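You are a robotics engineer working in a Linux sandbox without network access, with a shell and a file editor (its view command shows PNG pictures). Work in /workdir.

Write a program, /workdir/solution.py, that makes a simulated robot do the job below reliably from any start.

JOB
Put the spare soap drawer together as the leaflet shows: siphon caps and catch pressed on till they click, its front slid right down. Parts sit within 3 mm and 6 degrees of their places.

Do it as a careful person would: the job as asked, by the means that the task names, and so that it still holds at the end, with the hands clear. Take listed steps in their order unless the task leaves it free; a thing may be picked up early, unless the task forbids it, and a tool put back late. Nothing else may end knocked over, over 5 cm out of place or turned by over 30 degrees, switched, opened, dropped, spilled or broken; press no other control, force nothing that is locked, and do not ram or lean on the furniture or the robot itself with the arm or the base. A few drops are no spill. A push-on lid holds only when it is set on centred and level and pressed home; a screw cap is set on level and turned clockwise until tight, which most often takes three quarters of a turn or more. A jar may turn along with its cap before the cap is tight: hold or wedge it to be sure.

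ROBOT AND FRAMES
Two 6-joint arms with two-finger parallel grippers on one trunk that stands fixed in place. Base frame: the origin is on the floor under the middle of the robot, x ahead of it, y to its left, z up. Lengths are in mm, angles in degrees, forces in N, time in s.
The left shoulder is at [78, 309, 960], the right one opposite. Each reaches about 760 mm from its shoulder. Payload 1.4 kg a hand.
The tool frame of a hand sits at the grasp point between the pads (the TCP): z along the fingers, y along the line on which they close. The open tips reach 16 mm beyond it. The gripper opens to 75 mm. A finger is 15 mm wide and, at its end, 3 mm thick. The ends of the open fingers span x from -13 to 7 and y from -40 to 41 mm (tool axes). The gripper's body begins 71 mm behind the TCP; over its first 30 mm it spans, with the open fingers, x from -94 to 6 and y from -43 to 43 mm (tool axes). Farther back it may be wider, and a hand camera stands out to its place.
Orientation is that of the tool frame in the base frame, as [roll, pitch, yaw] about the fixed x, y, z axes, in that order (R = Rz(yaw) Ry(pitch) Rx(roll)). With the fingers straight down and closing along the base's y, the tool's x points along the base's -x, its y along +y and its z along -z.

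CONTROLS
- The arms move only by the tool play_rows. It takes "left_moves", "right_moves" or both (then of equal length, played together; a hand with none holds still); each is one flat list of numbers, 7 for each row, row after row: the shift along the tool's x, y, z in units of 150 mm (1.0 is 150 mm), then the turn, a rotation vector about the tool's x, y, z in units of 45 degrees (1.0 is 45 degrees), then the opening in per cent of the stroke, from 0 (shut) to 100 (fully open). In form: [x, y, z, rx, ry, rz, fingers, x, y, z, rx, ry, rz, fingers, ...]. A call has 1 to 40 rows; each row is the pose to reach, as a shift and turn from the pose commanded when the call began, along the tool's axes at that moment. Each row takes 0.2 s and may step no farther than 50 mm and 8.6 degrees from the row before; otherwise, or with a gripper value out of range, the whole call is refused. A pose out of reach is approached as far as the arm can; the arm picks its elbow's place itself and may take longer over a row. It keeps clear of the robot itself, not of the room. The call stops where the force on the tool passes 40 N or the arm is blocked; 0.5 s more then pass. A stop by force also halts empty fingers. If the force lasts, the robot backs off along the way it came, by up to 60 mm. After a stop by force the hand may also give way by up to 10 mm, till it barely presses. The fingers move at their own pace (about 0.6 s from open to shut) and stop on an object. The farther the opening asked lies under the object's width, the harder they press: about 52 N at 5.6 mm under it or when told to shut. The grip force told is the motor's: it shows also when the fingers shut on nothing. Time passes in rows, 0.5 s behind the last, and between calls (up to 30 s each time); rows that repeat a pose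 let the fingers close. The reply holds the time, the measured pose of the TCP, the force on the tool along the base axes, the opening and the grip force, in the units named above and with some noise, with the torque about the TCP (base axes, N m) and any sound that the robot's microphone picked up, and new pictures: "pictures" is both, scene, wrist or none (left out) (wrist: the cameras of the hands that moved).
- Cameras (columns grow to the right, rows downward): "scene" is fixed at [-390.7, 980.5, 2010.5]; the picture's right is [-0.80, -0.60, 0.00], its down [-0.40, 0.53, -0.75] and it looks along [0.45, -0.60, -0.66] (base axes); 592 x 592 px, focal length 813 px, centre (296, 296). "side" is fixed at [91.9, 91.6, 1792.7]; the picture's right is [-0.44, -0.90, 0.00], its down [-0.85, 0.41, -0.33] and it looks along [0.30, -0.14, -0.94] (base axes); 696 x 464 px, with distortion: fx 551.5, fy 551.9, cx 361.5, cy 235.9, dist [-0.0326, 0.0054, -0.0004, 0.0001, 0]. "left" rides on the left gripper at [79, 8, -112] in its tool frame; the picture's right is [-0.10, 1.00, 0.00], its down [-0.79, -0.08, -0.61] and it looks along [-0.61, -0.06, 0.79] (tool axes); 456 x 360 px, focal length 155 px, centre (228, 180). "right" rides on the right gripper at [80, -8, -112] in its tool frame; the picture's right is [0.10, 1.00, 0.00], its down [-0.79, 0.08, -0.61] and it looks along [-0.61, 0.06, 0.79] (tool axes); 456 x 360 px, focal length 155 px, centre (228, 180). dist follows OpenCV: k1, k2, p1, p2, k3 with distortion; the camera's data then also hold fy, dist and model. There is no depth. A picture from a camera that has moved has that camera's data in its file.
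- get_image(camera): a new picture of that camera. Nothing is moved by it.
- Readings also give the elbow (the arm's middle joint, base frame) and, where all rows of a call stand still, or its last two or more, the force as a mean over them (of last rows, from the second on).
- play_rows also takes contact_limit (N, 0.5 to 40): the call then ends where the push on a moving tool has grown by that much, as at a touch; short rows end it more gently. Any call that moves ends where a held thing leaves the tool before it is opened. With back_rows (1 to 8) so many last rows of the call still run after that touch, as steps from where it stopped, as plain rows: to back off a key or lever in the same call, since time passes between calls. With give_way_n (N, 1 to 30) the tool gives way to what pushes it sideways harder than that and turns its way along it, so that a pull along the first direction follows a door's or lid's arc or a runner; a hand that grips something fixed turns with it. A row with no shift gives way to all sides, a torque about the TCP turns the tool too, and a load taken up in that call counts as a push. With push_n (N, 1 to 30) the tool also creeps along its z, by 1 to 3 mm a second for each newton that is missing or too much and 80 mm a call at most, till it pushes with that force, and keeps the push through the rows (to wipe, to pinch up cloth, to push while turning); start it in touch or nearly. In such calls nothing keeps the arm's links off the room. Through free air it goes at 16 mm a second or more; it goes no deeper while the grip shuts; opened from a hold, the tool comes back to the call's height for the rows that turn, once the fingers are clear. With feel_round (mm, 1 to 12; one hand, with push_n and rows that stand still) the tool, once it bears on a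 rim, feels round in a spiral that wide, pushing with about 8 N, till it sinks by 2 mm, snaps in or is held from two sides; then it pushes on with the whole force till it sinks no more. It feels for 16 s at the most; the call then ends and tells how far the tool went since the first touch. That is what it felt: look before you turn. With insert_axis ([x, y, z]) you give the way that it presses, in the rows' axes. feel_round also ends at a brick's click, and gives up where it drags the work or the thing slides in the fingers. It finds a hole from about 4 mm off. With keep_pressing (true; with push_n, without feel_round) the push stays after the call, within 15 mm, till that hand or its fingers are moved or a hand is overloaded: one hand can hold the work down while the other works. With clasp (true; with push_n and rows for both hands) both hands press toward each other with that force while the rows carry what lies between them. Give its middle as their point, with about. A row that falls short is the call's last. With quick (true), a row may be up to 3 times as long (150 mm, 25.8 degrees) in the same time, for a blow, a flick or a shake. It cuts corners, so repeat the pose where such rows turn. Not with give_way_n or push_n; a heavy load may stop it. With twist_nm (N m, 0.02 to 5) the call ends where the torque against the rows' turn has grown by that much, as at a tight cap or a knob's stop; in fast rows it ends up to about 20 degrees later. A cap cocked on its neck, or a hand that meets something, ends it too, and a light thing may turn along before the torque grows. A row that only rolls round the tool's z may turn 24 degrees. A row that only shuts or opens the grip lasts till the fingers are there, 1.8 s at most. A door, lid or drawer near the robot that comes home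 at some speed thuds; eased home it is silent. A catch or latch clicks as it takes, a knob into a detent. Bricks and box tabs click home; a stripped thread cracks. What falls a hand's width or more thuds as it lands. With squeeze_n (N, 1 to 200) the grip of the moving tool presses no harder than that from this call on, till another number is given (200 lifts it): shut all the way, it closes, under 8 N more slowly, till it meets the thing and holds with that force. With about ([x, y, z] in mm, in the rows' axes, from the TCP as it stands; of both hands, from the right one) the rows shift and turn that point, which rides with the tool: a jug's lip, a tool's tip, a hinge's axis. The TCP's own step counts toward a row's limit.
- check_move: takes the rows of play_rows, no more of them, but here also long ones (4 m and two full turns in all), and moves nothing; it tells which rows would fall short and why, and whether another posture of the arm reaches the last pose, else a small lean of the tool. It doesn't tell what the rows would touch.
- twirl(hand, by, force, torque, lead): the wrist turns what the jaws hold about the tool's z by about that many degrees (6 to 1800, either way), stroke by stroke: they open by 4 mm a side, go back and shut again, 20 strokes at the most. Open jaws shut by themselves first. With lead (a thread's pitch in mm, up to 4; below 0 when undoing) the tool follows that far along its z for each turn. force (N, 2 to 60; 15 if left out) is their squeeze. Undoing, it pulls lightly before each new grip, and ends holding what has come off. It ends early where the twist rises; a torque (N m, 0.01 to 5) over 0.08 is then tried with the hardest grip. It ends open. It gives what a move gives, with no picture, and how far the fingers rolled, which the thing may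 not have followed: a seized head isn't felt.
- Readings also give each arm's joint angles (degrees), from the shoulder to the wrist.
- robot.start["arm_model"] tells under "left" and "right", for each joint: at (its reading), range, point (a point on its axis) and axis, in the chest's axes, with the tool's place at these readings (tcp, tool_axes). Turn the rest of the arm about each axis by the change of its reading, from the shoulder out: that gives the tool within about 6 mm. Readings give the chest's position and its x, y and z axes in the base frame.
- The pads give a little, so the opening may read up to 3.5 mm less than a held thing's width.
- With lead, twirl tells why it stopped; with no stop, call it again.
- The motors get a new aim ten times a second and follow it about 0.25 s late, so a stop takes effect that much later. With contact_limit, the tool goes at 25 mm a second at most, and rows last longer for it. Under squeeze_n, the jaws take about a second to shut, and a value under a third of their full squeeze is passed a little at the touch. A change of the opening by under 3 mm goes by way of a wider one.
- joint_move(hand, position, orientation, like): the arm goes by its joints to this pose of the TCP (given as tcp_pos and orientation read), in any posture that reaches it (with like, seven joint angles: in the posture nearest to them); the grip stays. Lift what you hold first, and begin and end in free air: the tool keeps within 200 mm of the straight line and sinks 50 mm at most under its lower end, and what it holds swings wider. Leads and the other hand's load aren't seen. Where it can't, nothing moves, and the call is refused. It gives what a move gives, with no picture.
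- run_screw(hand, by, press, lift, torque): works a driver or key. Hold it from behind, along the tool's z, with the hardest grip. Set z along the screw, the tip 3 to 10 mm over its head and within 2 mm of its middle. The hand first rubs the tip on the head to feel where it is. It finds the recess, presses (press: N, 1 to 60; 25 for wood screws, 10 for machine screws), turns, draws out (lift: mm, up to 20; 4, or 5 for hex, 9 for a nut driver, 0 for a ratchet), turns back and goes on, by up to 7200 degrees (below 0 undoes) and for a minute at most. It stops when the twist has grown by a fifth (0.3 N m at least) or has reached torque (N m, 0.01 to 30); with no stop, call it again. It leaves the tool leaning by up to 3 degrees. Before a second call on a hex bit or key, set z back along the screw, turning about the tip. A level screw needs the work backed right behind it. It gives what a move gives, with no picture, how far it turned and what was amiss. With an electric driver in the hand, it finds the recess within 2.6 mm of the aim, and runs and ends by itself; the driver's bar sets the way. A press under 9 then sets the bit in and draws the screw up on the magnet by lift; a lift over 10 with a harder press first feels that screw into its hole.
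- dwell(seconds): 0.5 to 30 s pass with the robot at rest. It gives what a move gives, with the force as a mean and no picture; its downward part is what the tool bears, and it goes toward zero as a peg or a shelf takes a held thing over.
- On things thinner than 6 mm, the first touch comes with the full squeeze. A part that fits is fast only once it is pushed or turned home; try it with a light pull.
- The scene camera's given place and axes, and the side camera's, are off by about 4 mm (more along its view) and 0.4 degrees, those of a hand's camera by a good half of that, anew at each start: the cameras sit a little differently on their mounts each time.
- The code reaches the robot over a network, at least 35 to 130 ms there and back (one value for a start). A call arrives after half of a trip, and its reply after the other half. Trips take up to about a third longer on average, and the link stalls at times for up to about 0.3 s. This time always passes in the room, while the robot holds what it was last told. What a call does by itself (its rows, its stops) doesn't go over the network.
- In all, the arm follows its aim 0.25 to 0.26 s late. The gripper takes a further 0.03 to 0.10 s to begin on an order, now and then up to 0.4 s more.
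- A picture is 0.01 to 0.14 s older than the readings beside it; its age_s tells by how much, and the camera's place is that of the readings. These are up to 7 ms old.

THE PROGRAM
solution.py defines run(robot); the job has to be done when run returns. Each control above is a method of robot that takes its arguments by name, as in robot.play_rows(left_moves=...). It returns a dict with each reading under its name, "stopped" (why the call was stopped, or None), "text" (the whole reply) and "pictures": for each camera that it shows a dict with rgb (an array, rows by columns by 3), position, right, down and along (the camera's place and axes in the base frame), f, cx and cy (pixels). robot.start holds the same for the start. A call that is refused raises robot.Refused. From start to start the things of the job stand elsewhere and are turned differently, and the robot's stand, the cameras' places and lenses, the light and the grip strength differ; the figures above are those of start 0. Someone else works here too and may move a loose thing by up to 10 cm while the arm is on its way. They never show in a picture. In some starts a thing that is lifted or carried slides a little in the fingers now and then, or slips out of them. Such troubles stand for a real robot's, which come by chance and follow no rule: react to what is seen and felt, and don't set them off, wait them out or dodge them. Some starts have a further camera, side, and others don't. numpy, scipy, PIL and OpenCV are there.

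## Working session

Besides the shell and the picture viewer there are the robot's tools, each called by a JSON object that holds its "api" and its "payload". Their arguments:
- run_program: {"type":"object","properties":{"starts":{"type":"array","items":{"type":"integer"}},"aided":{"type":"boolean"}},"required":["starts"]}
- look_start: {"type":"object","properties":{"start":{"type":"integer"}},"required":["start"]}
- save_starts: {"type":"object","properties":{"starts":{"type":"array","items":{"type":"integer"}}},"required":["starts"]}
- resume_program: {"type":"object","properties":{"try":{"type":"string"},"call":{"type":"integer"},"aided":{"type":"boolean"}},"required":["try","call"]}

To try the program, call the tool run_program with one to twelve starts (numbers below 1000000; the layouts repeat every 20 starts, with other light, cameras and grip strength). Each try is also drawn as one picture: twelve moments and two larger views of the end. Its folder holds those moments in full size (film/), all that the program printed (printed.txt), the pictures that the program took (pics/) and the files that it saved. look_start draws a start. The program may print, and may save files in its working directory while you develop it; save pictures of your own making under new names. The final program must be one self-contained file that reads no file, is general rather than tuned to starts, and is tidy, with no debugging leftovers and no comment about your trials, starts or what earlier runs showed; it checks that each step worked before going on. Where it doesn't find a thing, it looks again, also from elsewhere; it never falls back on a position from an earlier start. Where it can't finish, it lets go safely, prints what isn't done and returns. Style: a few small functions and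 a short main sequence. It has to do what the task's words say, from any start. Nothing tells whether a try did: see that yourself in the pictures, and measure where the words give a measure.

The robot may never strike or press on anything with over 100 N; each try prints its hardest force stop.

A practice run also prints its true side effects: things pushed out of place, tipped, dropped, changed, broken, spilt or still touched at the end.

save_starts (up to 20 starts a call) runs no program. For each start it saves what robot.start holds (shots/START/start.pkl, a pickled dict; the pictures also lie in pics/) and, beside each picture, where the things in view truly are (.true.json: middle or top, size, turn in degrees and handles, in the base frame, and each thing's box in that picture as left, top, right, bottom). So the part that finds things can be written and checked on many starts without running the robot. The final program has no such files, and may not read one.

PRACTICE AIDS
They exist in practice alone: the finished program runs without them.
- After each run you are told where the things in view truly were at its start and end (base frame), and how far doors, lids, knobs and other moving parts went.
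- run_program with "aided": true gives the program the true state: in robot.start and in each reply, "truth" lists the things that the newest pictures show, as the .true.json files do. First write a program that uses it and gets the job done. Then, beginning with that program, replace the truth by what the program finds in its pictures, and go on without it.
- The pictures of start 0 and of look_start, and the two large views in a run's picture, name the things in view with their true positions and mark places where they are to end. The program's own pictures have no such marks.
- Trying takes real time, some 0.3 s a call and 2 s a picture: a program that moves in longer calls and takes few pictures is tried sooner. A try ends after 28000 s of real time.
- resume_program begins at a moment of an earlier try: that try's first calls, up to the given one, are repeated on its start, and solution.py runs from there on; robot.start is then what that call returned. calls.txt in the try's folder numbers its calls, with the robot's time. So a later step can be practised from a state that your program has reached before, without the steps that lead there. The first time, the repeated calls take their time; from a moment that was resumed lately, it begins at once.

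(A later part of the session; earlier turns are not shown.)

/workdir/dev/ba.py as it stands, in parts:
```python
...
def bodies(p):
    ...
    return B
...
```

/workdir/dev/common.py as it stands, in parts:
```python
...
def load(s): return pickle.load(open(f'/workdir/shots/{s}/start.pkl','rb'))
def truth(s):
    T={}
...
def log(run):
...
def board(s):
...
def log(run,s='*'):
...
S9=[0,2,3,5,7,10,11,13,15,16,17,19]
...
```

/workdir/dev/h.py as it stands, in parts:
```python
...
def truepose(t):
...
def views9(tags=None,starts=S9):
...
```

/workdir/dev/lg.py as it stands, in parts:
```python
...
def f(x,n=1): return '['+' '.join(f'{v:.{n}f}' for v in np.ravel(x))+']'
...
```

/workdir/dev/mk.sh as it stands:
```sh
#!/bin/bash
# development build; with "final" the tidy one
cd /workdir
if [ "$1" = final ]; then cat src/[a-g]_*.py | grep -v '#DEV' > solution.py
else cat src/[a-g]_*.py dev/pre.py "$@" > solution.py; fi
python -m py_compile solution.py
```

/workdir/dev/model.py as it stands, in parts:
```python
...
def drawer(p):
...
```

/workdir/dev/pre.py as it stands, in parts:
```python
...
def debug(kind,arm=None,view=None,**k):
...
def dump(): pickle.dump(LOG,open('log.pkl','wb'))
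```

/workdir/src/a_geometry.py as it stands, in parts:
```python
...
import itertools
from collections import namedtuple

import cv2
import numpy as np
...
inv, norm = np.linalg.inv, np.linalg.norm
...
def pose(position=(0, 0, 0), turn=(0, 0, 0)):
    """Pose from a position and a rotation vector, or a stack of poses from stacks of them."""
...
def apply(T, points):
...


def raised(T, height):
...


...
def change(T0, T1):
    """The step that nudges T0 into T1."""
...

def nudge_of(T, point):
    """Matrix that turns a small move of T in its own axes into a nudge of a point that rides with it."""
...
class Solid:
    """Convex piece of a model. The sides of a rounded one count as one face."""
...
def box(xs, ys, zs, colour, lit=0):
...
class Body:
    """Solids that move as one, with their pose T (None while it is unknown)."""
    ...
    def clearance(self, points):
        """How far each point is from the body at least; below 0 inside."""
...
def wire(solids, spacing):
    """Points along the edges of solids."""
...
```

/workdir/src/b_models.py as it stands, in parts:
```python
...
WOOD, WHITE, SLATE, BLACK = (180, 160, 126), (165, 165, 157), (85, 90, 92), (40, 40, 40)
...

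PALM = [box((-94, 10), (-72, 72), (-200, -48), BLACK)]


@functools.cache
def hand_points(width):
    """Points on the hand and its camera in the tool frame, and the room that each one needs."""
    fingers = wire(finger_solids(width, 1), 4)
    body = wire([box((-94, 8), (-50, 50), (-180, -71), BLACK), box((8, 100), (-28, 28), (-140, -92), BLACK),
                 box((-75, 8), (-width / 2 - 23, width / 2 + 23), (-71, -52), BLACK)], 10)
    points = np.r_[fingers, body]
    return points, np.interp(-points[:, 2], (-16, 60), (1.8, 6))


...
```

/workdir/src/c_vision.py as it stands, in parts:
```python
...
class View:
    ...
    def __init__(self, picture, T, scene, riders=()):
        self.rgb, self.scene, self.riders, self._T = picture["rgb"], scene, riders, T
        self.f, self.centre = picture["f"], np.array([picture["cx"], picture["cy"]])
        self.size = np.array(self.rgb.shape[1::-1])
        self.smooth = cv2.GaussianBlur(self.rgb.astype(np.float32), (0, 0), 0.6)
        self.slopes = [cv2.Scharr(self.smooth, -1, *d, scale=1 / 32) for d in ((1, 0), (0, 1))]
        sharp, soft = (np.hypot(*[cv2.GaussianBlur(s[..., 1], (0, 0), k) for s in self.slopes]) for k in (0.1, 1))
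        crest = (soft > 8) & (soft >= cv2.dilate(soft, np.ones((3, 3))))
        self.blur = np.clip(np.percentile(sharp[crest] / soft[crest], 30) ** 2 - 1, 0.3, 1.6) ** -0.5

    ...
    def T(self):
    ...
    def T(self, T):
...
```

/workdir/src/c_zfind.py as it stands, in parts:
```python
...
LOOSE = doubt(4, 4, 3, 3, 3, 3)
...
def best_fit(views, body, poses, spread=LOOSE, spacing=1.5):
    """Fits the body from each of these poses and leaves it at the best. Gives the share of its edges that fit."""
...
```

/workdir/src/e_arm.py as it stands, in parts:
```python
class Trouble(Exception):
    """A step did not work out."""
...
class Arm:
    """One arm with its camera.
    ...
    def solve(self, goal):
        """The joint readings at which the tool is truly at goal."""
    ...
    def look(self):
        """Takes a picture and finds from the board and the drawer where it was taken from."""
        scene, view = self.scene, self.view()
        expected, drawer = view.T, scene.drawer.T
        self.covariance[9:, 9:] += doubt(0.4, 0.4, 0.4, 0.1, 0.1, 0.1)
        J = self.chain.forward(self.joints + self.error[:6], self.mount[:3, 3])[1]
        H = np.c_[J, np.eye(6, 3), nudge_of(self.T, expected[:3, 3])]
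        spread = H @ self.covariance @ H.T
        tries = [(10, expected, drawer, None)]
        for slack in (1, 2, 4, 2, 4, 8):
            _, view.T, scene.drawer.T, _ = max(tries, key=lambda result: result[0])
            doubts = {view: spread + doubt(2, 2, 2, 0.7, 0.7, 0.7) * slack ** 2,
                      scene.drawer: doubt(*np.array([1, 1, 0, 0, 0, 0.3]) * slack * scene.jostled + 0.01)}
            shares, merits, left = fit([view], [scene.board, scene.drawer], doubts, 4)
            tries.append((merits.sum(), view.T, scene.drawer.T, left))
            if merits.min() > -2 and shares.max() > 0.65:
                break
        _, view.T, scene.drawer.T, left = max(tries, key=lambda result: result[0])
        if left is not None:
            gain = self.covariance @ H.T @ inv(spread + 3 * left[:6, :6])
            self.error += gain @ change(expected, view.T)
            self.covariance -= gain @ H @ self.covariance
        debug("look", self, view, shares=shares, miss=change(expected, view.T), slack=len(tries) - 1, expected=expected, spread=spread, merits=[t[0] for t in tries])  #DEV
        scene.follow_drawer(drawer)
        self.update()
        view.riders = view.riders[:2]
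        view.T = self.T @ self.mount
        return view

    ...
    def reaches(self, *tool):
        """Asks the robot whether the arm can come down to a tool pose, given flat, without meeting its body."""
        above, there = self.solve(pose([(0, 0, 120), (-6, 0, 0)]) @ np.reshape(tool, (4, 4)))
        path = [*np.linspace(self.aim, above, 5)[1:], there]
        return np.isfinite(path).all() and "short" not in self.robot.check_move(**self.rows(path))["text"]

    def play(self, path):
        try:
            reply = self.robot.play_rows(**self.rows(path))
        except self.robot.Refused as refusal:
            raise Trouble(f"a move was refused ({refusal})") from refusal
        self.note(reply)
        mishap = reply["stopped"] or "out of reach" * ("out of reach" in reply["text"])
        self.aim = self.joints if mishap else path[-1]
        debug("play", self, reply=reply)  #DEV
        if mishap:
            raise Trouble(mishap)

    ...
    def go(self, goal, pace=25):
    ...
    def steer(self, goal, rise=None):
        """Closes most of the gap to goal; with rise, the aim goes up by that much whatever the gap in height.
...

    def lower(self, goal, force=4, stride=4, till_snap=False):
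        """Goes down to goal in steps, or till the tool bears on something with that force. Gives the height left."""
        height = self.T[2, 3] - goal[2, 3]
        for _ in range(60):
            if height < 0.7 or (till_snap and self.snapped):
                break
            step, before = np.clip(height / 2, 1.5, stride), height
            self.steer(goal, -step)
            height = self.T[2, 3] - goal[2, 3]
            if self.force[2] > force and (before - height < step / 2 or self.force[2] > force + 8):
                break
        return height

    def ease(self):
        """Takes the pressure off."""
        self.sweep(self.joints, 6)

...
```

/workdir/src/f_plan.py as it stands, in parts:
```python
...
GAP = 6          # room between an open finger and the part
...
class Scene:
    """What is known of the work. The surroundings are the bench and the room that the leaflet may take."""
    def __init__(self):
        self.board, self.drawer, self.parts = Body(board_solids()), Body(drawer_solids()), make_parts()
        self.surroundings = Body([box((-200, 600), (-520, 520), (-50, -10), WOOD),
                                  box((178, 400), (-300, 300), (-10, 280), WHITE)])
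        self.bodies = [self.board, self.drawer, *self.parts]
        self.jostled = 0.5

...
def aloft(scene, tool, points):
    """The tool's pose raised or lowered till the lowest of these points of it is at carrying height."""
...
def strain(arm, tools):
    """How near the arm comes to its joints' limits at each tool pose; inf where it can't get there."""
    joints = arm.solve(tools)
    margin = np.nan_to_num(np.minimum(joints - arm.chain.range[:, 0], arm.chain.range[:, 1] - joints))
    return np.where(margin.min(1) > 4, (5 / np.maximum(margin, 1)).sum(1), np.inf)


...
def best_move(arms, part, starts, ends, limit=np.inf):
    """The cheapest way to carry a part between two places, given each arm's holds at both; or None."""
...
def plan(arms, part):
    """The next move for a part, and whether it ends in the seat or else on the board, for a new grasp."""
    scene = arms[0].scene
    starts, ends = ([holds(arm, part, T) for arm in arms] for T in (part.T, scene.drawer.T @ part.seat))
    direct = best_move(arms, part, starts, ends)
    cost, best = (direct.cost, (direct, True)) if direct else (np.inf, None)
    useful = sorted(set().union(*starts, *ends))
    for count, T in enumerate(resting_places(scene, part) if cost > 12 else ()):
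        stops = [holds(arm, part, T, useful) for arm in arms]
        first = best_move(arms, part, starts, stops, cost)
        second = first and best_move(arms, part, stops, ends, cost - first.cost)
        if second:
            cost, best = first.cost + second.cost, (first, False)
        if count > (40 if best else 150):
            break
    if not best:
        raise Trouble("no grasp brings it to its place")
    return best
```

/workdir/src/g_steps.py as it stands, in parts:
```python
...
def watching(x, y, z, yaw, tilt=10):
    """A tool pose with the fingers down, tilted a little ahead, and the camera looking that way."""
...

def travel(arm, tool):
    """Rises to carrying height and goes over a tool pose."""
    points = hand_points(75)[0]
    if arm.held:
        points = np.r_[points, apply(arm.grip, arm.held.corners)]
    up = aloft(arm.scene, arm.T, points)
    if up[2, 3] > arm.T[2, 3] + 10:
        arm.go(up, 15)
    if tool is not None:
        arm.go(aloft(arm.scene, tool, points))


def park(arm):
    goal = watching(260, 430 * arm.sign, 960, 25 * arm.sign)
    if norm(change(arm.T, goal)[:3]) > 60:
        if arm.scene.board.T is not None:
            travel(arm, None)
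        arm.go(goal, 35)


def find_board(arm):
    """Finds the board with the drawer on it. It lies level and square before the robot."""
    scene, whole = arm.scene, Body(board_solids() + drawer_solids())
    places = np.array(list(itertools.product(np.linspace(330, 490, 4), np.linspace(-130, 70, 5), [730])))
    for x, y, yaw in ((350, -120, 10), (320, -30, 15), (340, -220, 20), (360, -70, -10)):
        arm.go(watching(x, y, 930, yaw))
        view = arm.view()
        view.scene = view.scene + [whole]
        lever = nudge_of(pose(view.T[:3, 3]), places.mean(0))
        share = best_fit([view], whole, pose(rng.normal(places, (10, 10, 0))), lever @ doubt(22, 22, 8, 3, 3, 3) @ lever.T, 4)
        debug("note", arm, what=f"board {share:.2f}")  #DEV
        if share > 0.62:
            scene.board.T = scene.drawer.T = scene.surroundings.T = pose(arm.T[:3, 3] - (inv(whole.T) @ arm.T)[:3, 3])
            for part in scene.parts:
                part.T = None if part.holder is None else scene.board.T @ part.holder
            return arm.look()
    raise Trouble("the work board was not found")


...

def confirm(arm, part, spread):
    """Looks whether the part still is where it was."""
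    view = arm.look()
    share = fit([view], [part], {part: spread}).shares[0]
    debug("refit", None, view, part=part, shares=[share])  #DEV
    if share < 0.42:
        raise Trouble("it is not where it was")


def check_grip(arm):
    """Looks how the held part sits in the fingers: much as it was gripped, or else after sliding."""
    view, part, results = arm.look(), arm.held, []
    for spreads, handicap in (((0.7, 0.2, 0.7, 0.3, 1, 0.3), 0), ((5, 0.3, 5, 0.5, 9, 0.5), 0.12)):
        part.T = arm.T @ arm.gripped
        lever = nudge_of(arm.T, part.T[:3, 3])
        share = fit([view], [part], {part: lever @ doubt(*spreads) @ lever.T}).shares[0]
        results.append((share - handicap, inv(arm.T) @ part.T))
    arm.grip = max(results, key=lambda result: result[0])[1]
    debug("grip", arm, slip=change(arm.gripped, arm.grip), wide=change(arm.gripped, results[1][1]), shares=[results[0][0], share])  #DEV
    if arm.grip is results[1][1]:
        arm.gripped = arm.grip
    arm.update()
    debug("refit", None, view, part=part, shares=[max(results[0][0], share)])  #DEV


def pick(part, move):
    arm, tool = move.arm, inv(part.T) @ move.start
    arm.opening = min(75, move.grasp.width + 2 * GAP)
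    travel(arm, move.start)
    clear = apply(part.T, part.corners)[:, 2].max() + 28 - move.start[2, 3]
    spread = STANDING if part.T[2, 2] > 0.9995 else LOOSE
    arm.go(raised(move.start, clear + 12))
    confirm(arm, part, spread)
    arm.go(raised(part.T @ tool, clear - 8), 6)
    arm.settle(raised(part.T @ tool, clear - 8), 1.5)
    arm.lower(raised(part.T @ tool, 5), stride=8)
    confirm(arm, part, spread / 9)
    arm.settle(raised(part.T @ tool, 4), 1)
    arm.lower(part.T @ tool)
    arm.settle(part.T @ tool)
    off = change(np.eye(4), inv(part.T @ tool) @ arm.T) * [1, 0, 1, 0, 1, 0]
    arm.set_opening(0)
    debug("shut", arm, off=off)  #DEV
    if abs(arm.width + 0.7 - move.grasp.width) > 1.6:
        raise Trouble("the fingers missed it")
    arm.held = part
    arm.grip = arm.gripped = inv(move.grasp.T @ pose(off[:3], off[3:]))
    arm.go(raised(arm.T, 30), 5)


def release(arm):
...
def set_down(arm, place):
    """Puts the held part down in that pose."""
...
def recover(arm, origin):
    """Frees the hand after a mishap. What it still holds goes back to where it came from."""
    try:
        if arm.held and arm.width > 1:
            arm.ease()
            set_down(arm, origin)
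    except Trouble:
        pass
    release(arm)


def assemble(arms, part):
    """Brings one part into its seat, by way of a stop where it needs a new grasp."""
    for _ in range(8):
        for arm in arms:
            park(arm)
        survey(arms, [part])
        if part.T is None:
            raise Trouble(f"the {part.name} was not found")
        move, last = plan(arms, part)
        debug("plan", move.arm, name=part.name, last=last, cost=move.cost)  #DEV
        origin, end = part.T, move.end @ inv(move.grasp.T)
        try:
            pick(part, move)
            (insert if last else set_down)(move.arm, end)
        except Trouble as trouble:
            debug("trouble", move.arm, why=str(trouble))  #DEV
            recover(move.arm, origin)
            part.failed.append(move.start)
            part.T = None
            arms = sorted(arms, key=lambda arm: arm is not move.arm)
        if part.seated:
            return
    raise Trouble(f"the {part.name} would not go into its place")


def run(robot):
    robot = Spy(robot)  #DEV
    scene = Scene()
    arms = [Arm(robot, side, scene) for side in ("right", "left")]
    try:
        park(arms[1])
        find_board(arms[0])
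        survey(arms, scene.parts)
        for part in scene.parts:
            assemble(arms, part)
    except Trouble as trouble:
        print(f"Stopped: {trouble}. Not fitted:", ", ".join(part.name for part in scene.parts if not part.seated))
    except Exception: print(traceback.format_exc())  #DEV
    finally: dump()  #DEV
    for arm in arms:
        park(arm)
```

```bash
cd /workdir; cat > dev/ed.py <<'E'
def sub(file,a,b):
    s=open('/workdir/src/'+file).read();assert s.count(a)==1,(file,a,s.count(a));open('/workdir/src/'+file,'w').write(s.replace(a,b))
def between(file,a,b,new):
    s=open('/workdir/src/'+file).read();i=s.index(a);j=s.index(b,i) if b else len(s);open('/workdir/src/'+file,'w').write(s[:i]+new+s[j:])
E
cd dev; python - <<'E'
from ed import *
sub('b_models.py','''PALM = [box((-94, 10), (-72, 72), (-200, -48), BLACK)]
''','''PALM = [box((-94, 10), (-72, 72), (-200, -48), BLACK)]
PLINTH = [box((-200, 166), (-433, 433), (805, 866), BLACK)]   # the robot's own, in the base frame
''')
sub('f_plan.py','''self.bodies = [self.board, self.drawer, *self.parts]''','''self.bodies = [self.board, self.drawer, *self.parts, Body(PLINTH, np.eye(4))]''')
sub('f_plan.py','''    return np.where(margin.min(1) > 4,''','''    margin[:, 2] -= 20   # near full stretch the elbow's last degrees give no reach
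    return np.where(margin.min(1) > 4,''')
sub('e_arm.py','''        self.aim = self.joints if mishap else path[-1]
''','''        leash = 1.8 + 0.4 * norm(self.force)   # more lag than that means that the robot has cut the rows short
        self.aim = self.joints + np.clip(path[-1] - self.joints, -leash, leash) * (not mishap)
''')
between('e_arm.py','    def lower(','    def ease(','''    def lower(self, goal, force=4, stride=4, till_snap=False):
        """Goes down to goal in steps, or till the tool bears on something with that force. Gives the height left."""
        height, stalls = self.T[2, 3] - goal[2, 3], 0
        while height > 0.7 and stalls < 8 + 2 * min(self.force[2], force) and not (till_snap and self.snapped):
            step, before = np.clip(height / 2, 1.5, stride), height
            self.steer(goal, -step)
            height = self.T[2, 3] - goal[2, 3]
            stalls = max(0, stalls + 1 - 3 * (before - height) / step)
            if self.force[2] > force and (before - height < step / 2 or self.force[2] > force + 8):
                break
        return height

''')
sub('e_arm.py','''        view.riders = view.riders[:2]
''','''        view.riders, view.doubt = view.riders[:2], H @ self.covariance @ H.T
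''')
sub('c_vision.py','''        self.rgb, self.scene, self.riders, self._T = picture["rgb"], scene, riders, T
''','''        self.rgb, self.scene, self.riders, self._T, self.doubt = picture["rgb"], scene, riders, T, None
''')
sub('e_arm.py','''pose([(0, 0, 120), (-6, 0, 0)])''','''pose([(0, 0, 120), (-8, 0, -4)])''')
between('g_steps.py','def travel(','def find_board(','''def travel(arm, tool):
    """Goes over a tool pose at carrying height, unless the arm is over it already."""
    points = hand_points(75)[0]
    if arm.held:
        points = np.r_[points, apply(arm.grip, arm.held.corners)]
    if norm(np.delete(change(arm.T, tool), 2)) > 12:
        up, over = (aloft(arm.scene, T, points) for T in (arm.T, tool))
        if up[2, 3] > arm.T[2, 3] + 10:
            arm.go(up, 15)
        arm.go(raised(over, max(0, tool[2, 3] - over[2, 3])))


def park(arm):
    goal = watching(260, 430 * arm.sign, 960, 25 * arm.sign)
    if norm(change(arm.T, goal)[:3]) > 60:
        with suppress(Trouble):
            if arm.T[2, 3] < 900:
                travel(arm, goal)
        arm.go(goal, 35)


''')
sub('a_geometry.py','''from collections import namedtuple
''','''from collections import namedtuple
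from contextlib import suppress
''')
between('g_steps.py','def confirm(','def check_grip(','''def confirm(arm, part, spread):
    """Looks whether the part still is where it was."""
    view, before = arm.look(), part.T
    lever = nudge_of(pose(view.T[:3, 3]), before[:3, 3])
    spread = spread + lever @ view.doubt @ lever.T
    share = best_fit([view], part, [before], spread)
    if share < 0.6:
        share = best_fit([view], part, [part.T, before, before], spread + LOOSE)
    debug("refit", None, view, part=part, shares=[share])  #DEV
    if share < 0.42 or norm(change(before, part.T)[:3]) > 15:
        raise Trouble("it is not where it was")


''')
sub('g_steps.py','''    if abs(arm.width + 0.7 - move.grasp.width) > 1.6:''','''    if not max(move.grasp.width - 4.5, 1.2) < arm.width < move.grasp.width + 1:''')
sub('g_steps.py','''    try:
        if arm.held and arm.width > 1:
            arm.ease()
            set_down(arm, origin)
    except Trouble:
        pass
    release(arm)''','''    with suppress(Trouble):
        if arm.held and arm.width > 1:
            arm.ease()
            return set_down(arm, origin)
    with suppress(Trouble):
        release(arm)''')
sub('g_steps.py','''    for arm in arms:
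        park(arm)
''' if False else '''    finally: dump()  #DEV
    for arm in arms:
        park(arm)''','''    finally: dump()  #DEV
    for arm in arms:
        with suppress(Trouble):
            park(arm)''')
E
cat t44.py; sed -i 's/poses=\[p for p in e\[.poses.\]\[:11\] if p\[1\] is not None\];n=len(poses)/P=e["poses"];P=P[:9]+P[10:12] if len(P)>11 and P[9][0]==1 else P[:11];poses=[p for p in P if p[1] is not None];n=len(poses)/' vw.py
```

```text
from h import *
from lg import f
class R: pass
for s in (23,36):
    L=log(12,s);r=R();r.start=L[0]['start'];sc=Scene();arms=[Arm(r,h,sc) for h in('right','left')]
    e=[e for e in L if e['kind']=='look'][-1]
    for b,(n,T) in zip(sc.bodies,e['poses']): b.T=T
    sc.surroundings.T=sc.board.T
    for a in arms: a.error=[x for x in L if x.get('side')==a.side][-1]['error'];print(a.error)
    p=sc.parts[2];print(sc.board.T[:3,3],p.T.round(2))
    for a in arms:
        H=holds(a,p,p.T);E=holds(a,p,sc.drawer.T@p.seat);print(a.side,len(H),len(E),len(set(H)&set(E)))
        for k,(c,T) in sorted(H.items(),key=lambda x:x[1][0])[:40:3]: print('  ',k,round(c,1),f(T[:3,3],0),f(T[:3,0],2),f(T[:3,2],2),f(a.solve(T),0),k in E)
```

```bash
cd /workdir/dev; cat > t50.py <<'E'
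from h import *
from lg import f
import h
class R: pass
Arm.reaches=lambda *a:True
for s in map(int,sys.argv[1].split(',')):
    r=R();r.start=load(s);sc=Scene();arms=[Arm(r,k,sc) for k in('right','left')];O=board(s);tr=truth(s)
    sc.board.T=sc.drawer.T=sc.surroundings.T=pose(O);P={p.name:p for p in sc.parts}
    SH={'green cap':'green siphon cap','blue cap':'blue siphon cap','cover':'softener cover','catch':'release catch','front':'drawer front','flap':'liquid flap','comb':'lint comb'}
    for n,p in P.items(): p.T=truepose(tr[SH[n]])
    if s in S9:
        V=list(views9(['L0','L1'],[s]));p=P['cover']
        for v in V: v.scene+=[p]
        best_fit(V,p,[p.T@pose(turn=(a,b,0)) for a in(-15,0,15) for b in (-10,0,10)],LOOSE*2)
    out=[];t=time.time()
    for p in sc.parts:
        for k in range(3):
            try: m,last=plan(arms,p)
            except Trouble: out.append(p.name+' FAIL');break
            cam=apply(m.start,(79,0,-112))
            if p.name=='cover' or m.cost>7 or not last: out.append(f"{p.name[:5]} {m.arm.side[0]}{m.cost:.0f}"+(f" w{m.grasp.width:.0f} z{f(m.start[:3,2])} cam{f(cam,0)}" if p.name=='cover' and k==0 else '')+('' if last else ' >'+f((m.end@inv(m.grasp.T))[:2,3]-O[:2],0)))
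            p.T=m.end@inv(m.grasp.T)
            if last: break
    print(s,' | '.join(out),round(time.time()-t),flush=True)
E
(python t50.py 0,2,3,5,7,10,1,4,6,8 & python t50.py 11,13,15,16,17,19,9,12,14,18; wait)
```

```text
11 cover l5 w5 z[0.0 -0.2 -1.0] cam[247 407 852] | catch l9 | front r5 >[35 -424] 25
0 cover l4 w5 z[0.0 -0.1 -1.0] cam[405 112 877] >[-127 376] | cover r16 | flap l11 | catch r3 >[-90 -376] | catch r11 | front r6 >[-22 -427] 79
13 cover l4 w5 z[0.0 -0.1 -1.0] cam[469 380 848] >[-142 346] | cover r12 | flap l8 | catch r3 >[-142 141] 76
2 cover r4 w5 z[0.2 0.1 -1.0] cam[224 -13 851] | front r5 >[-50 -434] 25
15 cover l4 w5 z[0.0 -0.2 -1.0] cam[265 433 856] | front r5 >[92 -418] 27
3 cover l10 w5 z[-0.2 -0.3 -0.9] cam[205 349 888] >[86 418] | cover l4 34
5 green r7 | cover l4 w5 z[0.1 -0.0 -1.0] cam[410 415 848] >[-17 435] | cover l7 | catch r4 >[-137 -129] 51
16 cover FAIL | front r5 >[47 -421] 66
17 cover l6 w5 z[-0.0 -0.2 -1.0] cam[358 387 855] | catch l7 11
7 cover l4 w5 z[0.1 -0.2 -1.0] cam[374 453 850] >[4 410] | cover l4 29
19 cover l9 w5 z[-0.0 -0.3 -0.9] cam[324 235 844] 15
9 cover l8 w5 z[-0.1 0.3 -0.9] cam[371 198 833] | catch r8 13
12 cover l7 w5 z[0.2 -0.3 -0.9] cam[280 415 832] | catch r7 12
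14 cover l6 w5 z[0.2 0.1 -1.0] cam[394 325 847] | catch l7 15
18 cover l11 w5 z[0.5 -0.1 -0.9] cam[286 244 813] 16
10 cover l6 w33 z[0.0 -0.1 -1.0] cam[406 149 868] >[-80 371] | cover l4 >[-146 296] | cover r8 | flap r11 67
1 cover l11 w5 z[0.2 0.4 -0.9] cam[226 110 817] | catch r7 14
4 cover l7 w5 z[0.1 -0.3 -0.9] cam[288 374 831] 15
6 green r7 | cover l7 w5 z[0.3 -0.1 -0.9] cam[261 267 840] | catch r3 >[-147 -28] 46
8 cover r6 w5 z[-0.0 -0.1 -1.0] cam[236 -51 861] | catch r7 15
```

```bash
cd /workdir/dev; cat > t51.py <<'E'
from h import *
from lg import f
class R: pass
L=log(13,36);r=R();r.start=L[0]['start'];sc=Scene();arms=[Arm(r,h,sc) for h in('right','left')]
e=[e for e in L[:193] if e['kind']=='look'][-1]
for b,(n,T) in zip(sc.bodies[:9],e['poses']): b.T=T
sc.surroundings.T=sc.board.T
for a in arms: a.error=[x for x in L[:200] if x.get('side')==a.side][-1]['error'];print(a.error)
p=sc.parts[2];print(sc.board.T[:3,3],p.T.round(2))
a=arms[1]
for k,g in enumerate(p.grasps):
    T=p.T@g.T
    if T[2,2]<-.6 and k%3==1:
        pts,room=hand_points(g.width+2*GAP);q=a.solve(T)
        print(k,g.width,f(T[:3,0]),f(T[:3,2]),f(q,0),[round(float((b.clearance(apply(T,pts))-room).min()),1) for b in (p,sc.board,sc.surroundings,sc.bodies[-1])])
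E
python t51.py
```

```text
[-0.34  0.66  0.53  3.62 -1.39 -3.87 17.77  8.32  2.01 -1.72 -0.23 -2.49  0.3   0.32 -0.15]
[-0.16 -0.42  0.03  0.78  0.16 -0.15  3.9  10.9   1.25 -0.93 -0.13 -0.87  0.14  0.06  0.02]
[336.85  31.14 731.75] [[ -0.34   0.88  -0.34 237.04]
 [ -0.93  -0.36  -0.   276.04]
 [ -0.13   0.32   0.94 737.  ]
 [  0.     0.     0.     1.  ]]
49 4.9 [0.5 0.6 -0.7] [-0.1 -0.7 -0.7] [-21 22 154 29 48 -151] [2.6, 7.2, 17.2, -23.6]
52 4.9 [0.5 0.7 -0.6] [0.0 -0.6 -0.8] [-16 13 161 18 51 -139] [2.4, 7.3, 17.3, -26.1]
55 4.9 [0.5 0.8 -0.5] [0.1 -0.5 -0.8] [-9 4 168 8 56 -126] [2.5, 7.6, 17.6, -29.8]
58 4.9 [0.5 0.8 -0.3] [0.1 -0.4 -0.9] [1 -3 173 0 64 -112] [2.8, 8.0, 18.0, -35.5]
61 4.9 [0.4 0.9 -0.2] [0.2 -0.3 -0.9] [13 -7 176 -6 75 -99] [3.2, 8.7, 18.7, -34.7]
64 4.9 [0.4 0.9 -0.1] [0.3 -0.2 -0.9] [26 -6 177 -10 86 -87] [3.2, 9.5, 19.5, -33.0]
67 4.9 [0.4 0.9 0.1] [0.3 -0.1 -0.9] [37 -1 176 -12 98 -76] [3.2, 9.8, 19.8, -35.8]
70 4.9 [0.3 0.9 0.2] [0.4 0.1 -0.9] [47 6 173 -12 108 -65] [3.2, 9.5, 19.5, -32.4]
73 4.9 [0.3 0.9 0.3] [0.4 0.2 -0.9] [55 15 168 -8 116 -56] [3.2, 9.3, 19.3, -34.2]
76 4.9 [0.2 0.9 0.4] [0.4 0.3 -0.8] [60 23 162 -2 122 -47] [3.2, 9.3, 19.3, -34.0]
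79 4.9 [0.1 0.8 0.6] [0.5 0.4 -0.8] [63 32 155 6 127 -39] [3.2, 9.5, 19.5, -36.3]
82 4.9 [0.1 0.8 0.7] [0.5 0.6 -0.7] [66 40 148 16 131 -30] [3.2, 9.8, 4.9, -34.5]
190 4.9 [-0.1 -0.8 -0.7] [0.5 0.6 -0.7] [52 15 164 12 135 132] [2.5, 7.2, 17.2, -36.0]
193 4.9 [-0.1 -0.8 -0.6] [0.5 0.4 -0.8] [44 5 170 2 129 117] [2.8, 7.3, 17.3, -35.1]
196 4.9 [-0.2 -0.9 -0.4] [0.4 0.3 -0.8] [34 -3 175 -5 120 102] [3.2, 7.6, 17.6, -35.3]
199 4.9 [-0.3 -0.9 -0.3] [0.4 0.2 -0.9] [21 -7 177 -9 109 89] [3.2, 8.1, 18.1, -35.0]
202 4.9 [-0.3 -0.9 -0.2] [0.4 0.1 -0.9] [9 -7 177 -11 97 77] [3.2, 8.7, 18.7, -34.9]
205 4.9 [-0.4 -0.9 -0.1] [0.3 -0.1 -0.9] [-2 -3 175 -10 86 67] [3.2, 9.6, 19.6, -35.3]
208 4.9 [-0.4 -0.9 0.1] [0.3 -0.2 -0.9] [-11 4 171 -7 76 57] [3.2, 9.8, 19.8, -25.6]
211 4.9 [-0.4 -0.9 0.2] [0.2 -0.3 -0.9] [-18 11 165 -3 69 49] [3.2, 9.5, 19.5, -18.4]
214 4.9 [-0.5 -0.8 0.3] [0.1 -0.4 -0.9] [-22 19 159 4 63 41] [3.2, 9.3, 19.3, -13.3]
217 4.9 [-0.5 -0.8 0.5] [0.1 -0.5 -0.8] [-26 27 152 12 58 34] [3.2, 9.3, 19.3, -9.2]
220 4.9 [-0.5 -0.7 0.6] [0.0 -0.6 -0.8] [-28 35 145 20 55 27] [3.2, 9.5, 19.5, -5.8]
223 4.9 [-0.5 -0.6 0.7] [-0.1 -0.7 -0.7] [-29 44 137 30 52 20] [-4.0, 5.2, 3.7, -3.0]
313 32.6 [0.6 -0.1 -0.8] [-0.7 0.3 -0.6] [21 42 120 67 94 -174] [3.2, -9.4, 11.0, 33.0]
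316 32.6 [0.7 -0.2 -0.7] [-0.6 0.3 -0.7] [21 35 128 59 94 -174] [2.9, 6.0, 17.1, 17.2]
319 32.6 [0.8 -0.2 -0.5] [-0.5 0.3 -0.8] [22 27 135 51 95 -175] [2.6, 7.2, 17.2, 1.8]
322 32.6 [0.9 -0.3 -0.4] [-0.4 0.3 -0.9] [22 20 143 42 95 -175] [2.4, 7.6, 17.6, -12.9]
325 32.6 [0.9 -0.3 -0.3] [-0.2 0.2 -0.9] [23 13 151 34 96 -175] [2.5, 8.1, 18.1, -21.5]
328 32.6 [0.9 -0.3 -0.2] [-0.1 0.2 -1.0] [23 6 159 25 96 -176] [2.8, 8.9, 18.9, -31.3]
331 32.6 [0.9 -0.3 -0.0] [0.0 0.1 -1.0] [23 -0 167 15 97 -177] [3.2, 9.8, 19.8, -34.6]
334 32.6 [0.9 -0.4 0.1] [0.1 0.1 -1.0] [23 -5 175 4 97 -177] [3.2, 9.6, 19.6, -36.3]
337 32.6 [0.9 -0.4 0.2] [0.3 0.0 -1.0] [23 -5 -177 -12 98 -179] [3.2, 9.4, 19.4, -33.9]
340 32.6 [0.9 -0.4 0.4] [0.4 -0.0 -0.9] [23 30 -169 -64 97 180] [3.2, 9.2, 19.2, -35.6]
343 32.6 [0.8 -0.4 0.5] [0.5 -0.1 -0.9] [22 -87 -163 39 97 178] [3.2, 9.3, 19.3, -34.9]
346 32.6 [0.7 -0.3 0.6] [0.6 -0.1 -0.8] [nan nan nan nan nan nan] [3.2, 9.5, 19.5, -35.6]
349 32.6 [0.6 -0.3 0.7] [0.7 -0.2 -0.7] [nan nan nan nan nan nan] [3.2, 9.9, 9.9, -35.7]
463 32.6 [-0.6 0.3 -0.7] [0.7 -0.2 -0.7] [nan nan nan nan nan nan] [2.8, 7.1, 17.1, -36.2]
466 32.6 [-0.7 0.3 -0.6] [0.6 -0.1 -0.8] [24 5 -172 -52 98 -2] [3.2, 7.1, 17.1, -35.3]
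469 32.6 [-0.8 0.4 -0.5] [0.5 -0.1 -0.9] [24 -6 180 -25 98 -1] [3.2, 7.6, 17.3, -36.4]
472 32.6 [-0.9 0.4 -0.4] [0.4 -0.0 -0.9] [23 -3 172 -11 98 0] [3.2, 8.7, 17.8, -34.5]
475 32.6 [-0.9 0.4 -0.2] [0.3 0.0 -1.0] [23 2 164 -1 98 1] [3.2, 9.3, 18.4, -34.5]
478 32.6 [-0.9 0.4 -0.1] [0.1 0.1 -1.0] [23 8 156 9 97 2] [3.2, 9.6, 19.2, -33.8]
481 32.6 [-0.9 0.3 0.0] [0.0 0.1 -1.0] [22 15 148 18 97 2] [3.2, 9.9, 19.9, -19.8]
484 32.6 [-0.9 0.3 0.2] [-0.1 0.2 -1.0] [22 22 140 26 97 3] [3.2, 9.5, 19.5, -10.9]
487 32.6 [-0.9 0.3 0.3] [-0.2 0.2 -0.9] [21 30 133 35 97 3] [3.2, 9.3, 19.3, -1.4]
490 32.6 [-0.9 0.3 0.4] [-0.4 0.3 -0.9] [21 37 125 43 96 4] [3.2, 9.2, 19.2, 8.2]
493 32.6 [-0.8 0.2 0.5] [-0.5 0.3 -0.8] [20 45 117 51 96 4] [2.8, 9.3, 19.3, 17.5]
496 32.6 [-0.7 0.2 0.7] [-0.6 0.3 -0.7] [20 52 109 60 96 5] [-0.9, 2.2, 18.1, 30.0]
499 32.6 [-0.6 0.1 0.8] [-0.7 0.3 -0.6] [19 60 102 68 95 5] [-3.1, -8.0, 2.0, 47.1]
```

```bash
cd /workdir/dev; python - <<'E'
from ed import *
sub('b_models.py','''    body = wire([box((-94, 8), (-50, 50), (-180, -71), BLACK), box((8, 100), (-28, 28), (-140, -92), BLACK),
''','''    camera = Solid([(x, y, z) for x, z in ((8, -115), (8, -150), (76, -143), (110, -117), (96, -99)) for y in (-26, 26)], BLACK)
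    body = wire([box((-94, 8), (-50, 50), (-180, -71), BLACK), camera,
''')
sub('f_plan.py','''        first = best_move(arms, part, starts, stops, cost)
        second = first and best_move(arms, part, stops, ends, cost - first.cost)
        if second:
            cost, best = first.cost + second.cost, (first, False)''','''        first = best_move(arms, part, starts, stops, cost - 4)
        second = first and best_move(arms, part, stops, ends, cost - 4 - first.cost)
        if second:
            cost, best = first.cost + second.cost + 4, (first, False)''')
sub('f_plan.py','if cost > 12 else','if cost > 14 else')
E
(python t50.py 16,0,13 & python t50.py 3,10; wait)
```

```text
3 cover l7 w5 z[-0.1 -0.2 -1.0] cam[194 334 882] >[11 407] | cover l4 37
16 cover l15 w33 z[-0.1 0.2 -1.0] cam[163 260 887] >[-5 404] | cover l4 | front r6 >[100 -411] 43
10 cover l4 w5 z[0.1 -0.2 -1.0] cam[357 265 850] >[-142 346] | cover r8 | flap r11 48
0 cover r14 w5 z[0.3 0.6 -0.8] cam[386 54 804] | flap l11 | catch r3 >[-144 68] | catch l7 | front r6 >[-50 -434] 61
13 cover l4 w5 z[0.0 -0.1 -1.0] cam[469 380 848] >[-150 404] | cover r16 | flap l8 | catch r4 >[-145 -324] | catch r8 74
```

```bash
cd /workdir; dev/mk.sh
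```

```text
(no output)
```

{"api": "run_program", "payload": {"starts": [56,43,170,40], "aided": true}}

```text
start 56: the program ran to its end; ended at 934 s after 598 calls; force stops 0; side effects: none; picture: runs/014_start56/film.png
truly, at the start (base frame, mm): softener cover middle [230.0, 265.0, 749.0], turned -110.0 degrees; liquid flap middle [385.0, 220.0, 767.0], turned -90.0 degrees; lint comb middle [385.0, 295.0, 767.0], turned -90.0 degrees; drawer front middle [325.0, -283.0, 769.0], turned 89.0 degrees; blue siphon cap middle [405.0, -180.0, 764.0], turned -90.0 degrees; green siphon cap middle [340.0, -180.0, 764.0], turned -90.0 degrees; release catch middle [265.0, -186.0, 739.0], turned -90.0 degrees; spare soap drawer middle [335.0, 29.0, 762.0], turned -90.0 degrees; dark work board middle [335.0, 20.0, 734.0], turned -90.0 degrees; drawer leaflet middle [586.0, -56.0, 853.0], turned -95.0 degrees
truly, at the end (base frame, mm): softener cover middle [373.0, -33.0, 790.0], turned -90.0 degrees; liquid flap middle [310.0, 0.0, 771.0], turned -90.0 degrees; lint comb middle [309.0, 121.0, 771.0], turned -90.0 degrees; drawer front middle [337.0, -107.0, 770.0], turned -90.0 degrees; blue siphon cap middle [373.0, -4.0, 772.0], turned -66.0 degrees; green siphon cap middle [373.0, 81.0, 772.0], turned -63.0 degrees; release catch middle [372.0, 133.0, 794.0], turned -91.0 degrees

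start 43: the program ran to its end; ended at 908 s after 577 calls; force stops 0; side effects: none; picture: runs/014_start43/film.png
truly, at the start (base frame, mm): softener cover middle [234.0, 383.0, 744.0], turned -128.0 degrees; liquid flap middle [385.0, 270.0, 767.0], turned -90.0 degrees; lint comb middle [385.0, 345.0, 767.0], turned -90.0 degrees; drawer front middle [348.0, -231.0, 769.0], turned -56.0 degrees; blue siphon cap middle [405.0, -130.0, 764.0], turned -90.0 degrees; green siphon cap middle [340.0, -130.0, 764.0], turned -90.0 degrees; release catch middle [273.0, -117.0, 739.0], turned -84.0 degrees; spare soap drawer middle [335.0, 78.0, 762.0], turned -90.0 degrees; dark work board middle [335.0, 70.0, 734.0], turned -90.0 degrees; drawer leaflet middle [608.0, 158.0, 853.0], turned -95.0 degrees
truly, at the end (base frame, mm): softener cover middle [371.0, 17.0, 790.0], turned -90.0 degrees; liquid flap middle [308.0, 50.0, 771.0], turned -90.0 degrees; lint comb middle [308.0, 170.0, 771.0], turned -90.0 degrees; drawer front middle [335.0, -58.0, 770.0], turned -90.0 degrees; blue siphon cap middle [372.0, 45.0, 772.0], turned -74.0 degrees; green siphon cap middle [371.0, 130.0, 772.0], turned -61.0 degrees; release catch middle [371.0, 183.0, 794.0], turned -92.0 degrees; spare soap drawer middle [335.0, 79.0, 762.0], turned -90.0 degrees; dark work board middle [335.0, 70.0, 734.0], turned -90.0 degrees

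start 170: the program ran to its end; ended at 1064 s after 634 calls; force stops 0; side effects: none; picture: runs/014_start170/film.png
truly, at the start (base frame, mm): softener cover middle [432.0, 218.0, 740.0], turned -22.0 degrees; liquid flap middle [485.0, 70.0, 767.0], turned -90.0 degrees; lint comb middle [485.0, 145.0, 767.0], turned -90.0 degrees; drawer front middle [435.0, -414.0, 769.0], turned -90.0 degrees; blue siphon cap middle [505.0, -330.0, 764.0], turned -90.0 degrees; green siphon cap middle [412.0, -334.0, 764.0], turned -76.0 degrees; release catch middle [365.0, -337.0, 739.0], turned -90.0 degrees
truly, at the end (base frame, mm): softener cover middle [474.0, -183.0, 790.0], turned -90.0 degrees; liquid flap middle [411.0, -150.0, 771.0], turned -90.0 degrees; lint comb middle [411.0, -30.0, 771.0], turned -90.0 degrees; drawer front middle [438.0, -258.0, 770.0], turned -90.0 degrees; blue siphon cap middle [474.0, -155.0, 772.0], turned -73.0 degrees; green siphon cap middle [474.0, -70.0, 772.0], turned -45.0 degrees; release catch middle [473.0, -17.0, 794.0], turned -91.0 degrees; spare soap drawer middle [437.0, -121.0, 762.0], turned -90.0 degrees; dark work board middle [435.0, -130.0, 734.0], turned -90.0 degrees

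start 40: the program ran to its end; ended at 1128 s after 686 calls; force stops 0; side effects: none; picture: runs/014_start40/film.png
truly, at the start (base frame, mm): softener cover middle [441.0, 189.0, 751.0], turned -112.0 degrees; liquid flap middle [535.0, 120.0, 767.0], turned -90.0 degrees; lint comb middle [535.0, 195.0, 767.0], turned -90.0 degrees; drawer front middle [478.0, -385.0, 769.0], turned 46.0 degrees; blue siphon cap middle [534.0, -294.0, 764.0], turned 83.0 degrees; green siphon cap middle [490.0, -280.0, 764.0], turned -90.0 degrees; release catch middle [415.0, -287.0, 739.0], turned -90.0 degrees
truly, at the end (base frame, mm): softener cover middle [526.0, -133.0, 790.0], turned -90.0 degrees; liquid flap middle [462.0, -101.0, 771.0], turned -90.0 degrees; lint comb middle [462.0, 19.0, 771.0], turned -90.0 degrees; drawer front middle [489.0, -208.0, 770.0], turned -90.0 degrees; blue siphon cap middle [525.0, -105.0, 772.0], turned 107.0 degrees; green siphon cap middle [525.0, -20.0, 772.0], turned -63.0 degrees; release catch middle [524.0, 33.0, 794.0], turned -91.0 degrees
```

```bash
cd /workdir/dev; python lg.py 14 '*' 0 | cut -c1-600
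```

```text
== start 170 t 1059 cpu 151
 <2 board 0.76> F10green:0.75 F11blue :0.83 F13catch:0.81 F14front:0.87 F23cover:0.96t8
#26 green r4: s96:-0.6*
#107 blue  r4: g136[1.3 -3.9 -0.6] s169:-0.5*
#179 cover l4 STOP: r183:0.24 TROUBLE184 it is not where it was F198cover:0.95
#201 cover l4 STOP:
#247 cover r7: s314:7.2 s351:-1.4
#360 comb l4: s422:48.1 s441:48.8 s478:-2.8
#488 flap r11: s569:-0.6
#578 catch r6: s639:-1.4*
#649 front r5: s714:1.0
== start 40 t 1122 cpu 154
 <2 board 0.81> F10green:0.83 F11blue :0.79 F13catch:0.80 F14front:0.90 F23cover:0.94t7
#26 green r5: s97:-2.4*
#108 blue  r4: g147[1.6 -2.4 -0.4] s181:-1.7*
#192 cover r14: s263:13.1 g274[6.9 6.2 -1.1] s304:-2.1
#314 comb l4: s387:-1.6
#397 flap l11: s481:-2.6 L485[0.7 0.6][-1.8 -3.3 -0.6]!3
#492 catch r3 STOP:
#540 catch l7: g571[-3.9 2.5 0.0] s599:4.7 s622:4.2 s654:-6.5* r659:0.50
#662 front r6 STOP: g687[-5.6 -2.8 -3.8]
#701 front r5: s777:-1.3
== start 43 t 902 cpu 133
 <3 board 0.77> F11green:0.73 F12blue :0.82 F14catch:0.83 F15front:0.86 F24cover:0.89
#27 green l4: s100:-3.6*
#110 blue  r4: s184:-2.0*
#195 cover l8 STOP: (left the221) TROUBLE222 stopped in row 7 (left hand): the held thing left the tool; the commanded pose is now the  F235cover:0.91
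#238 cover l4: s300:5.8 g309[0.8 2.6 1.6] s336:1.4
#346 comb l3: s397:51.0 s434:-0.7
#443 flap l3: s514:-1.5
#524 catch l4: s586:-0.7*
#595 front r5: s649:0.5
== start 56 t 928 cpu 134
 <3 board 0.71> L4[0.6 0.7][6.4 -6.4 -1.0]!2 F11green:0.75 F12blue :0.68 F14catch:0.75 F15front:0.65 F24cover:0.95t21
#27 green r4: s99:-0.4*
#110 blue  r3: s181:-1.5*
#192 cover l15 STOP: g218[-0.4 -0.0 -0.8]
#236 cover l4: s314:-2.9
#325 comb l3: s405:-1.3
#414 flap l3: s483:-1.1
#493 catch l6: g529[-0.9 -0.6 3.4] s541:-0.3*
#550 front r5 STOP:
#597 front r5: s664:0.5
```

View /workdir/runs/014_start40/film.png

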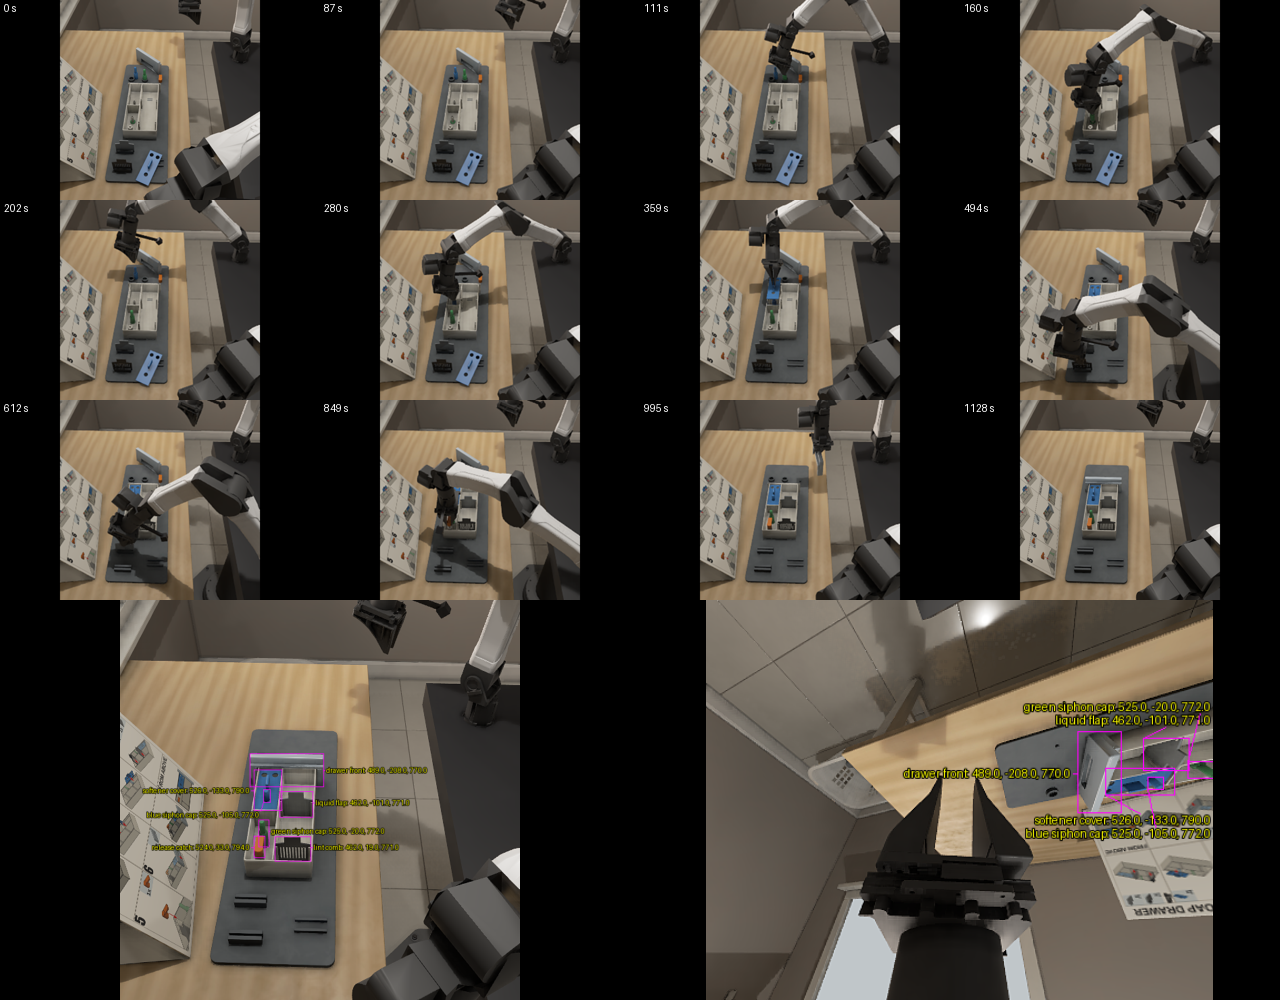

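```bash
cd /workdir/dev; python lg.py 14 43 2 216 226 | cut -c1-200; python - <<'E'
from h import *
from lg import f
L=log(14,43);print(L[221]['text'][:300]);print(L[221]['t'],L[220]['t'])
def tr(L,name,lo=0,hi=1e9):
    last=None
    for i,e in enumerate(L):
        if lo<=i<=hi and e.get('truth'):
            for t in e['truth']:
                if name in t['name'] and (last is None or norm(np.subtract(t['centre'],last))>3): last=t['centre'];print('   ',i,e['t'],t['centre'],t['yaw'],t['tilt'])
tr(L,'cover',0,240)
L=log(14,170);tr(L,'cover',0,215);print(L[179]['t'])
for s,ii in ((170,[136]),(40,[147,274,571,687]),(43,[309]),(56,[529])):
    L=log(14,s)
    for i in ii:
        e=L[i];print(s,i,e['held'],e['t'],f(e['slip']),f(e['wide']),f(e['shares'],2))
        for j in range(i-1,0,-1):
            if L[j]['kind']=='grip': print('     prev',j,f(L[j]['slip']),f(L[j]['shares'],2))
            if L[j]['kind']=='shut': print('     shut',L[j]['t']);break
E
```

```text
== start 43 t 902 cpu 133

  216 c196 [229.3 373.5 757.9] F[-0 -1 2] w4.8  w4.8
  218 c197 [227.6 372.4 785.3] F[0 0 -2] w4.8 
  219 c198 [224.0 371.5 853.1] F[0 -1 -2] w4.8 
  220 c199 [351.9 470.6 854.8] F[-0 -1 -0] w4.8 
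  221 c200 [354.4 473.9 782.0] F[-0 -0 0] w0.0  (left the221) TROUBLE222 stopped in row 7 (left hand): the held thing left the tool; the commanded pose is now the 
  223 c201 [354.5 473.9 782.0] F[-1 -0 1] w0.0 
  224 c202 [354.5 473.9 782.0] F[-0 -0 -0] w13.0 
  225 c203 [352.2 471.0 821.9] F[-1 0 -2] w13.0 
  226 c204 [349.7 468.7 841.1] F[0 -0 -1] w13.0 
left joints allow a turn about the tool's z of: [210.0, -30.0] stopped in row 7 (left hand): the held thing left the tool; the commanded pose is now the measured one
349.4 347.0
    4 4.6 [234.0, 383.0, 744.0] -128.0 0
    230 363.0 [351.0, 483.0, 734.0] -56.0 0
    3 5.5 [432.0, 218.0, 740.0] -22.0 8
    182 311.0 [502.0, 258.0, 736.0] -84.0 2
    193 329.5 [509.0, 265.0, 734.0] -84.0 0
291.8
170 136 blue cap 237.4 [1.3 0.1 -3.9 -0.1 -0.6 -0.0] [1.3 0.1 -3.9 -0.1 -0.6 -0.0] [0.65 0.82]
     shut 229.3
40 147 blue cap 244.5 [1.6 -0.2 -2.4 0.1 -0.4 -0.0] [1.6 -0.2 -2.4 0.1 -0.4 -0.0] [0.69 0.83]
     prev 137 [0.7 -0.1 -0.2 0.1 0.5 -0.0] [0.79 0.81]
     shut 226.6
40 274 cover 423.0 [6.9 0.1 6.2 0.1 -1.1 0.3] [6.9 0.1 6.2 0.1 -1.1 0.3] [0.30 0.75]
     prev 236 [1.1 0.1 1.1 -0.1 -1.3 0.1] [0.68 0.76]
     prev 223 [1.3 0.0 1.2 -0.1 -1.2 0.1] [0.66 0.73]
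     shut 351.3
40 571 catch 840.0 [-3.9 -0.1 2.5 0.1 0.0 0.1] [-3.9 -0.1 2.5 0.1 0.0 0.1] [0.49 0.69]
     shut 832.3
40 687 front 997.4 [-5.6 0.2 -2.8 -0.2 -3.8 0.8] [-5.6 0.2 -2.8 -0.2 -3.8 0.8] [0.40 0.60]
     shut 987.2
43 309 cover 469.0 [0.8 -0.2 2.6 0.1 1.6 -0.1] [0.8 -0.2 2.6 0.1 1.6 -0.1] [0.53 0.74]
     prev 282 [0.5 0.2 0.2 -0.2 0.2 -0.3] [0.66 0.69]
     prev 271 [0.3 0.2 0.3 -0.2 0.4 -0.2] [0.76 0.75]
     shut 413.1
56 529 catch 741.2 [-0.9 -0.0 -0.6 0.0 3.4 -0.0] [-0.9 -0.0 -0.6 0.0 3.4 -0.0] [0.49 0.65]
     prev 516 [0.1 -0.0 0.1 0.0 -0.0 0.0] [0.49 0.58]
     shut 717.8
```

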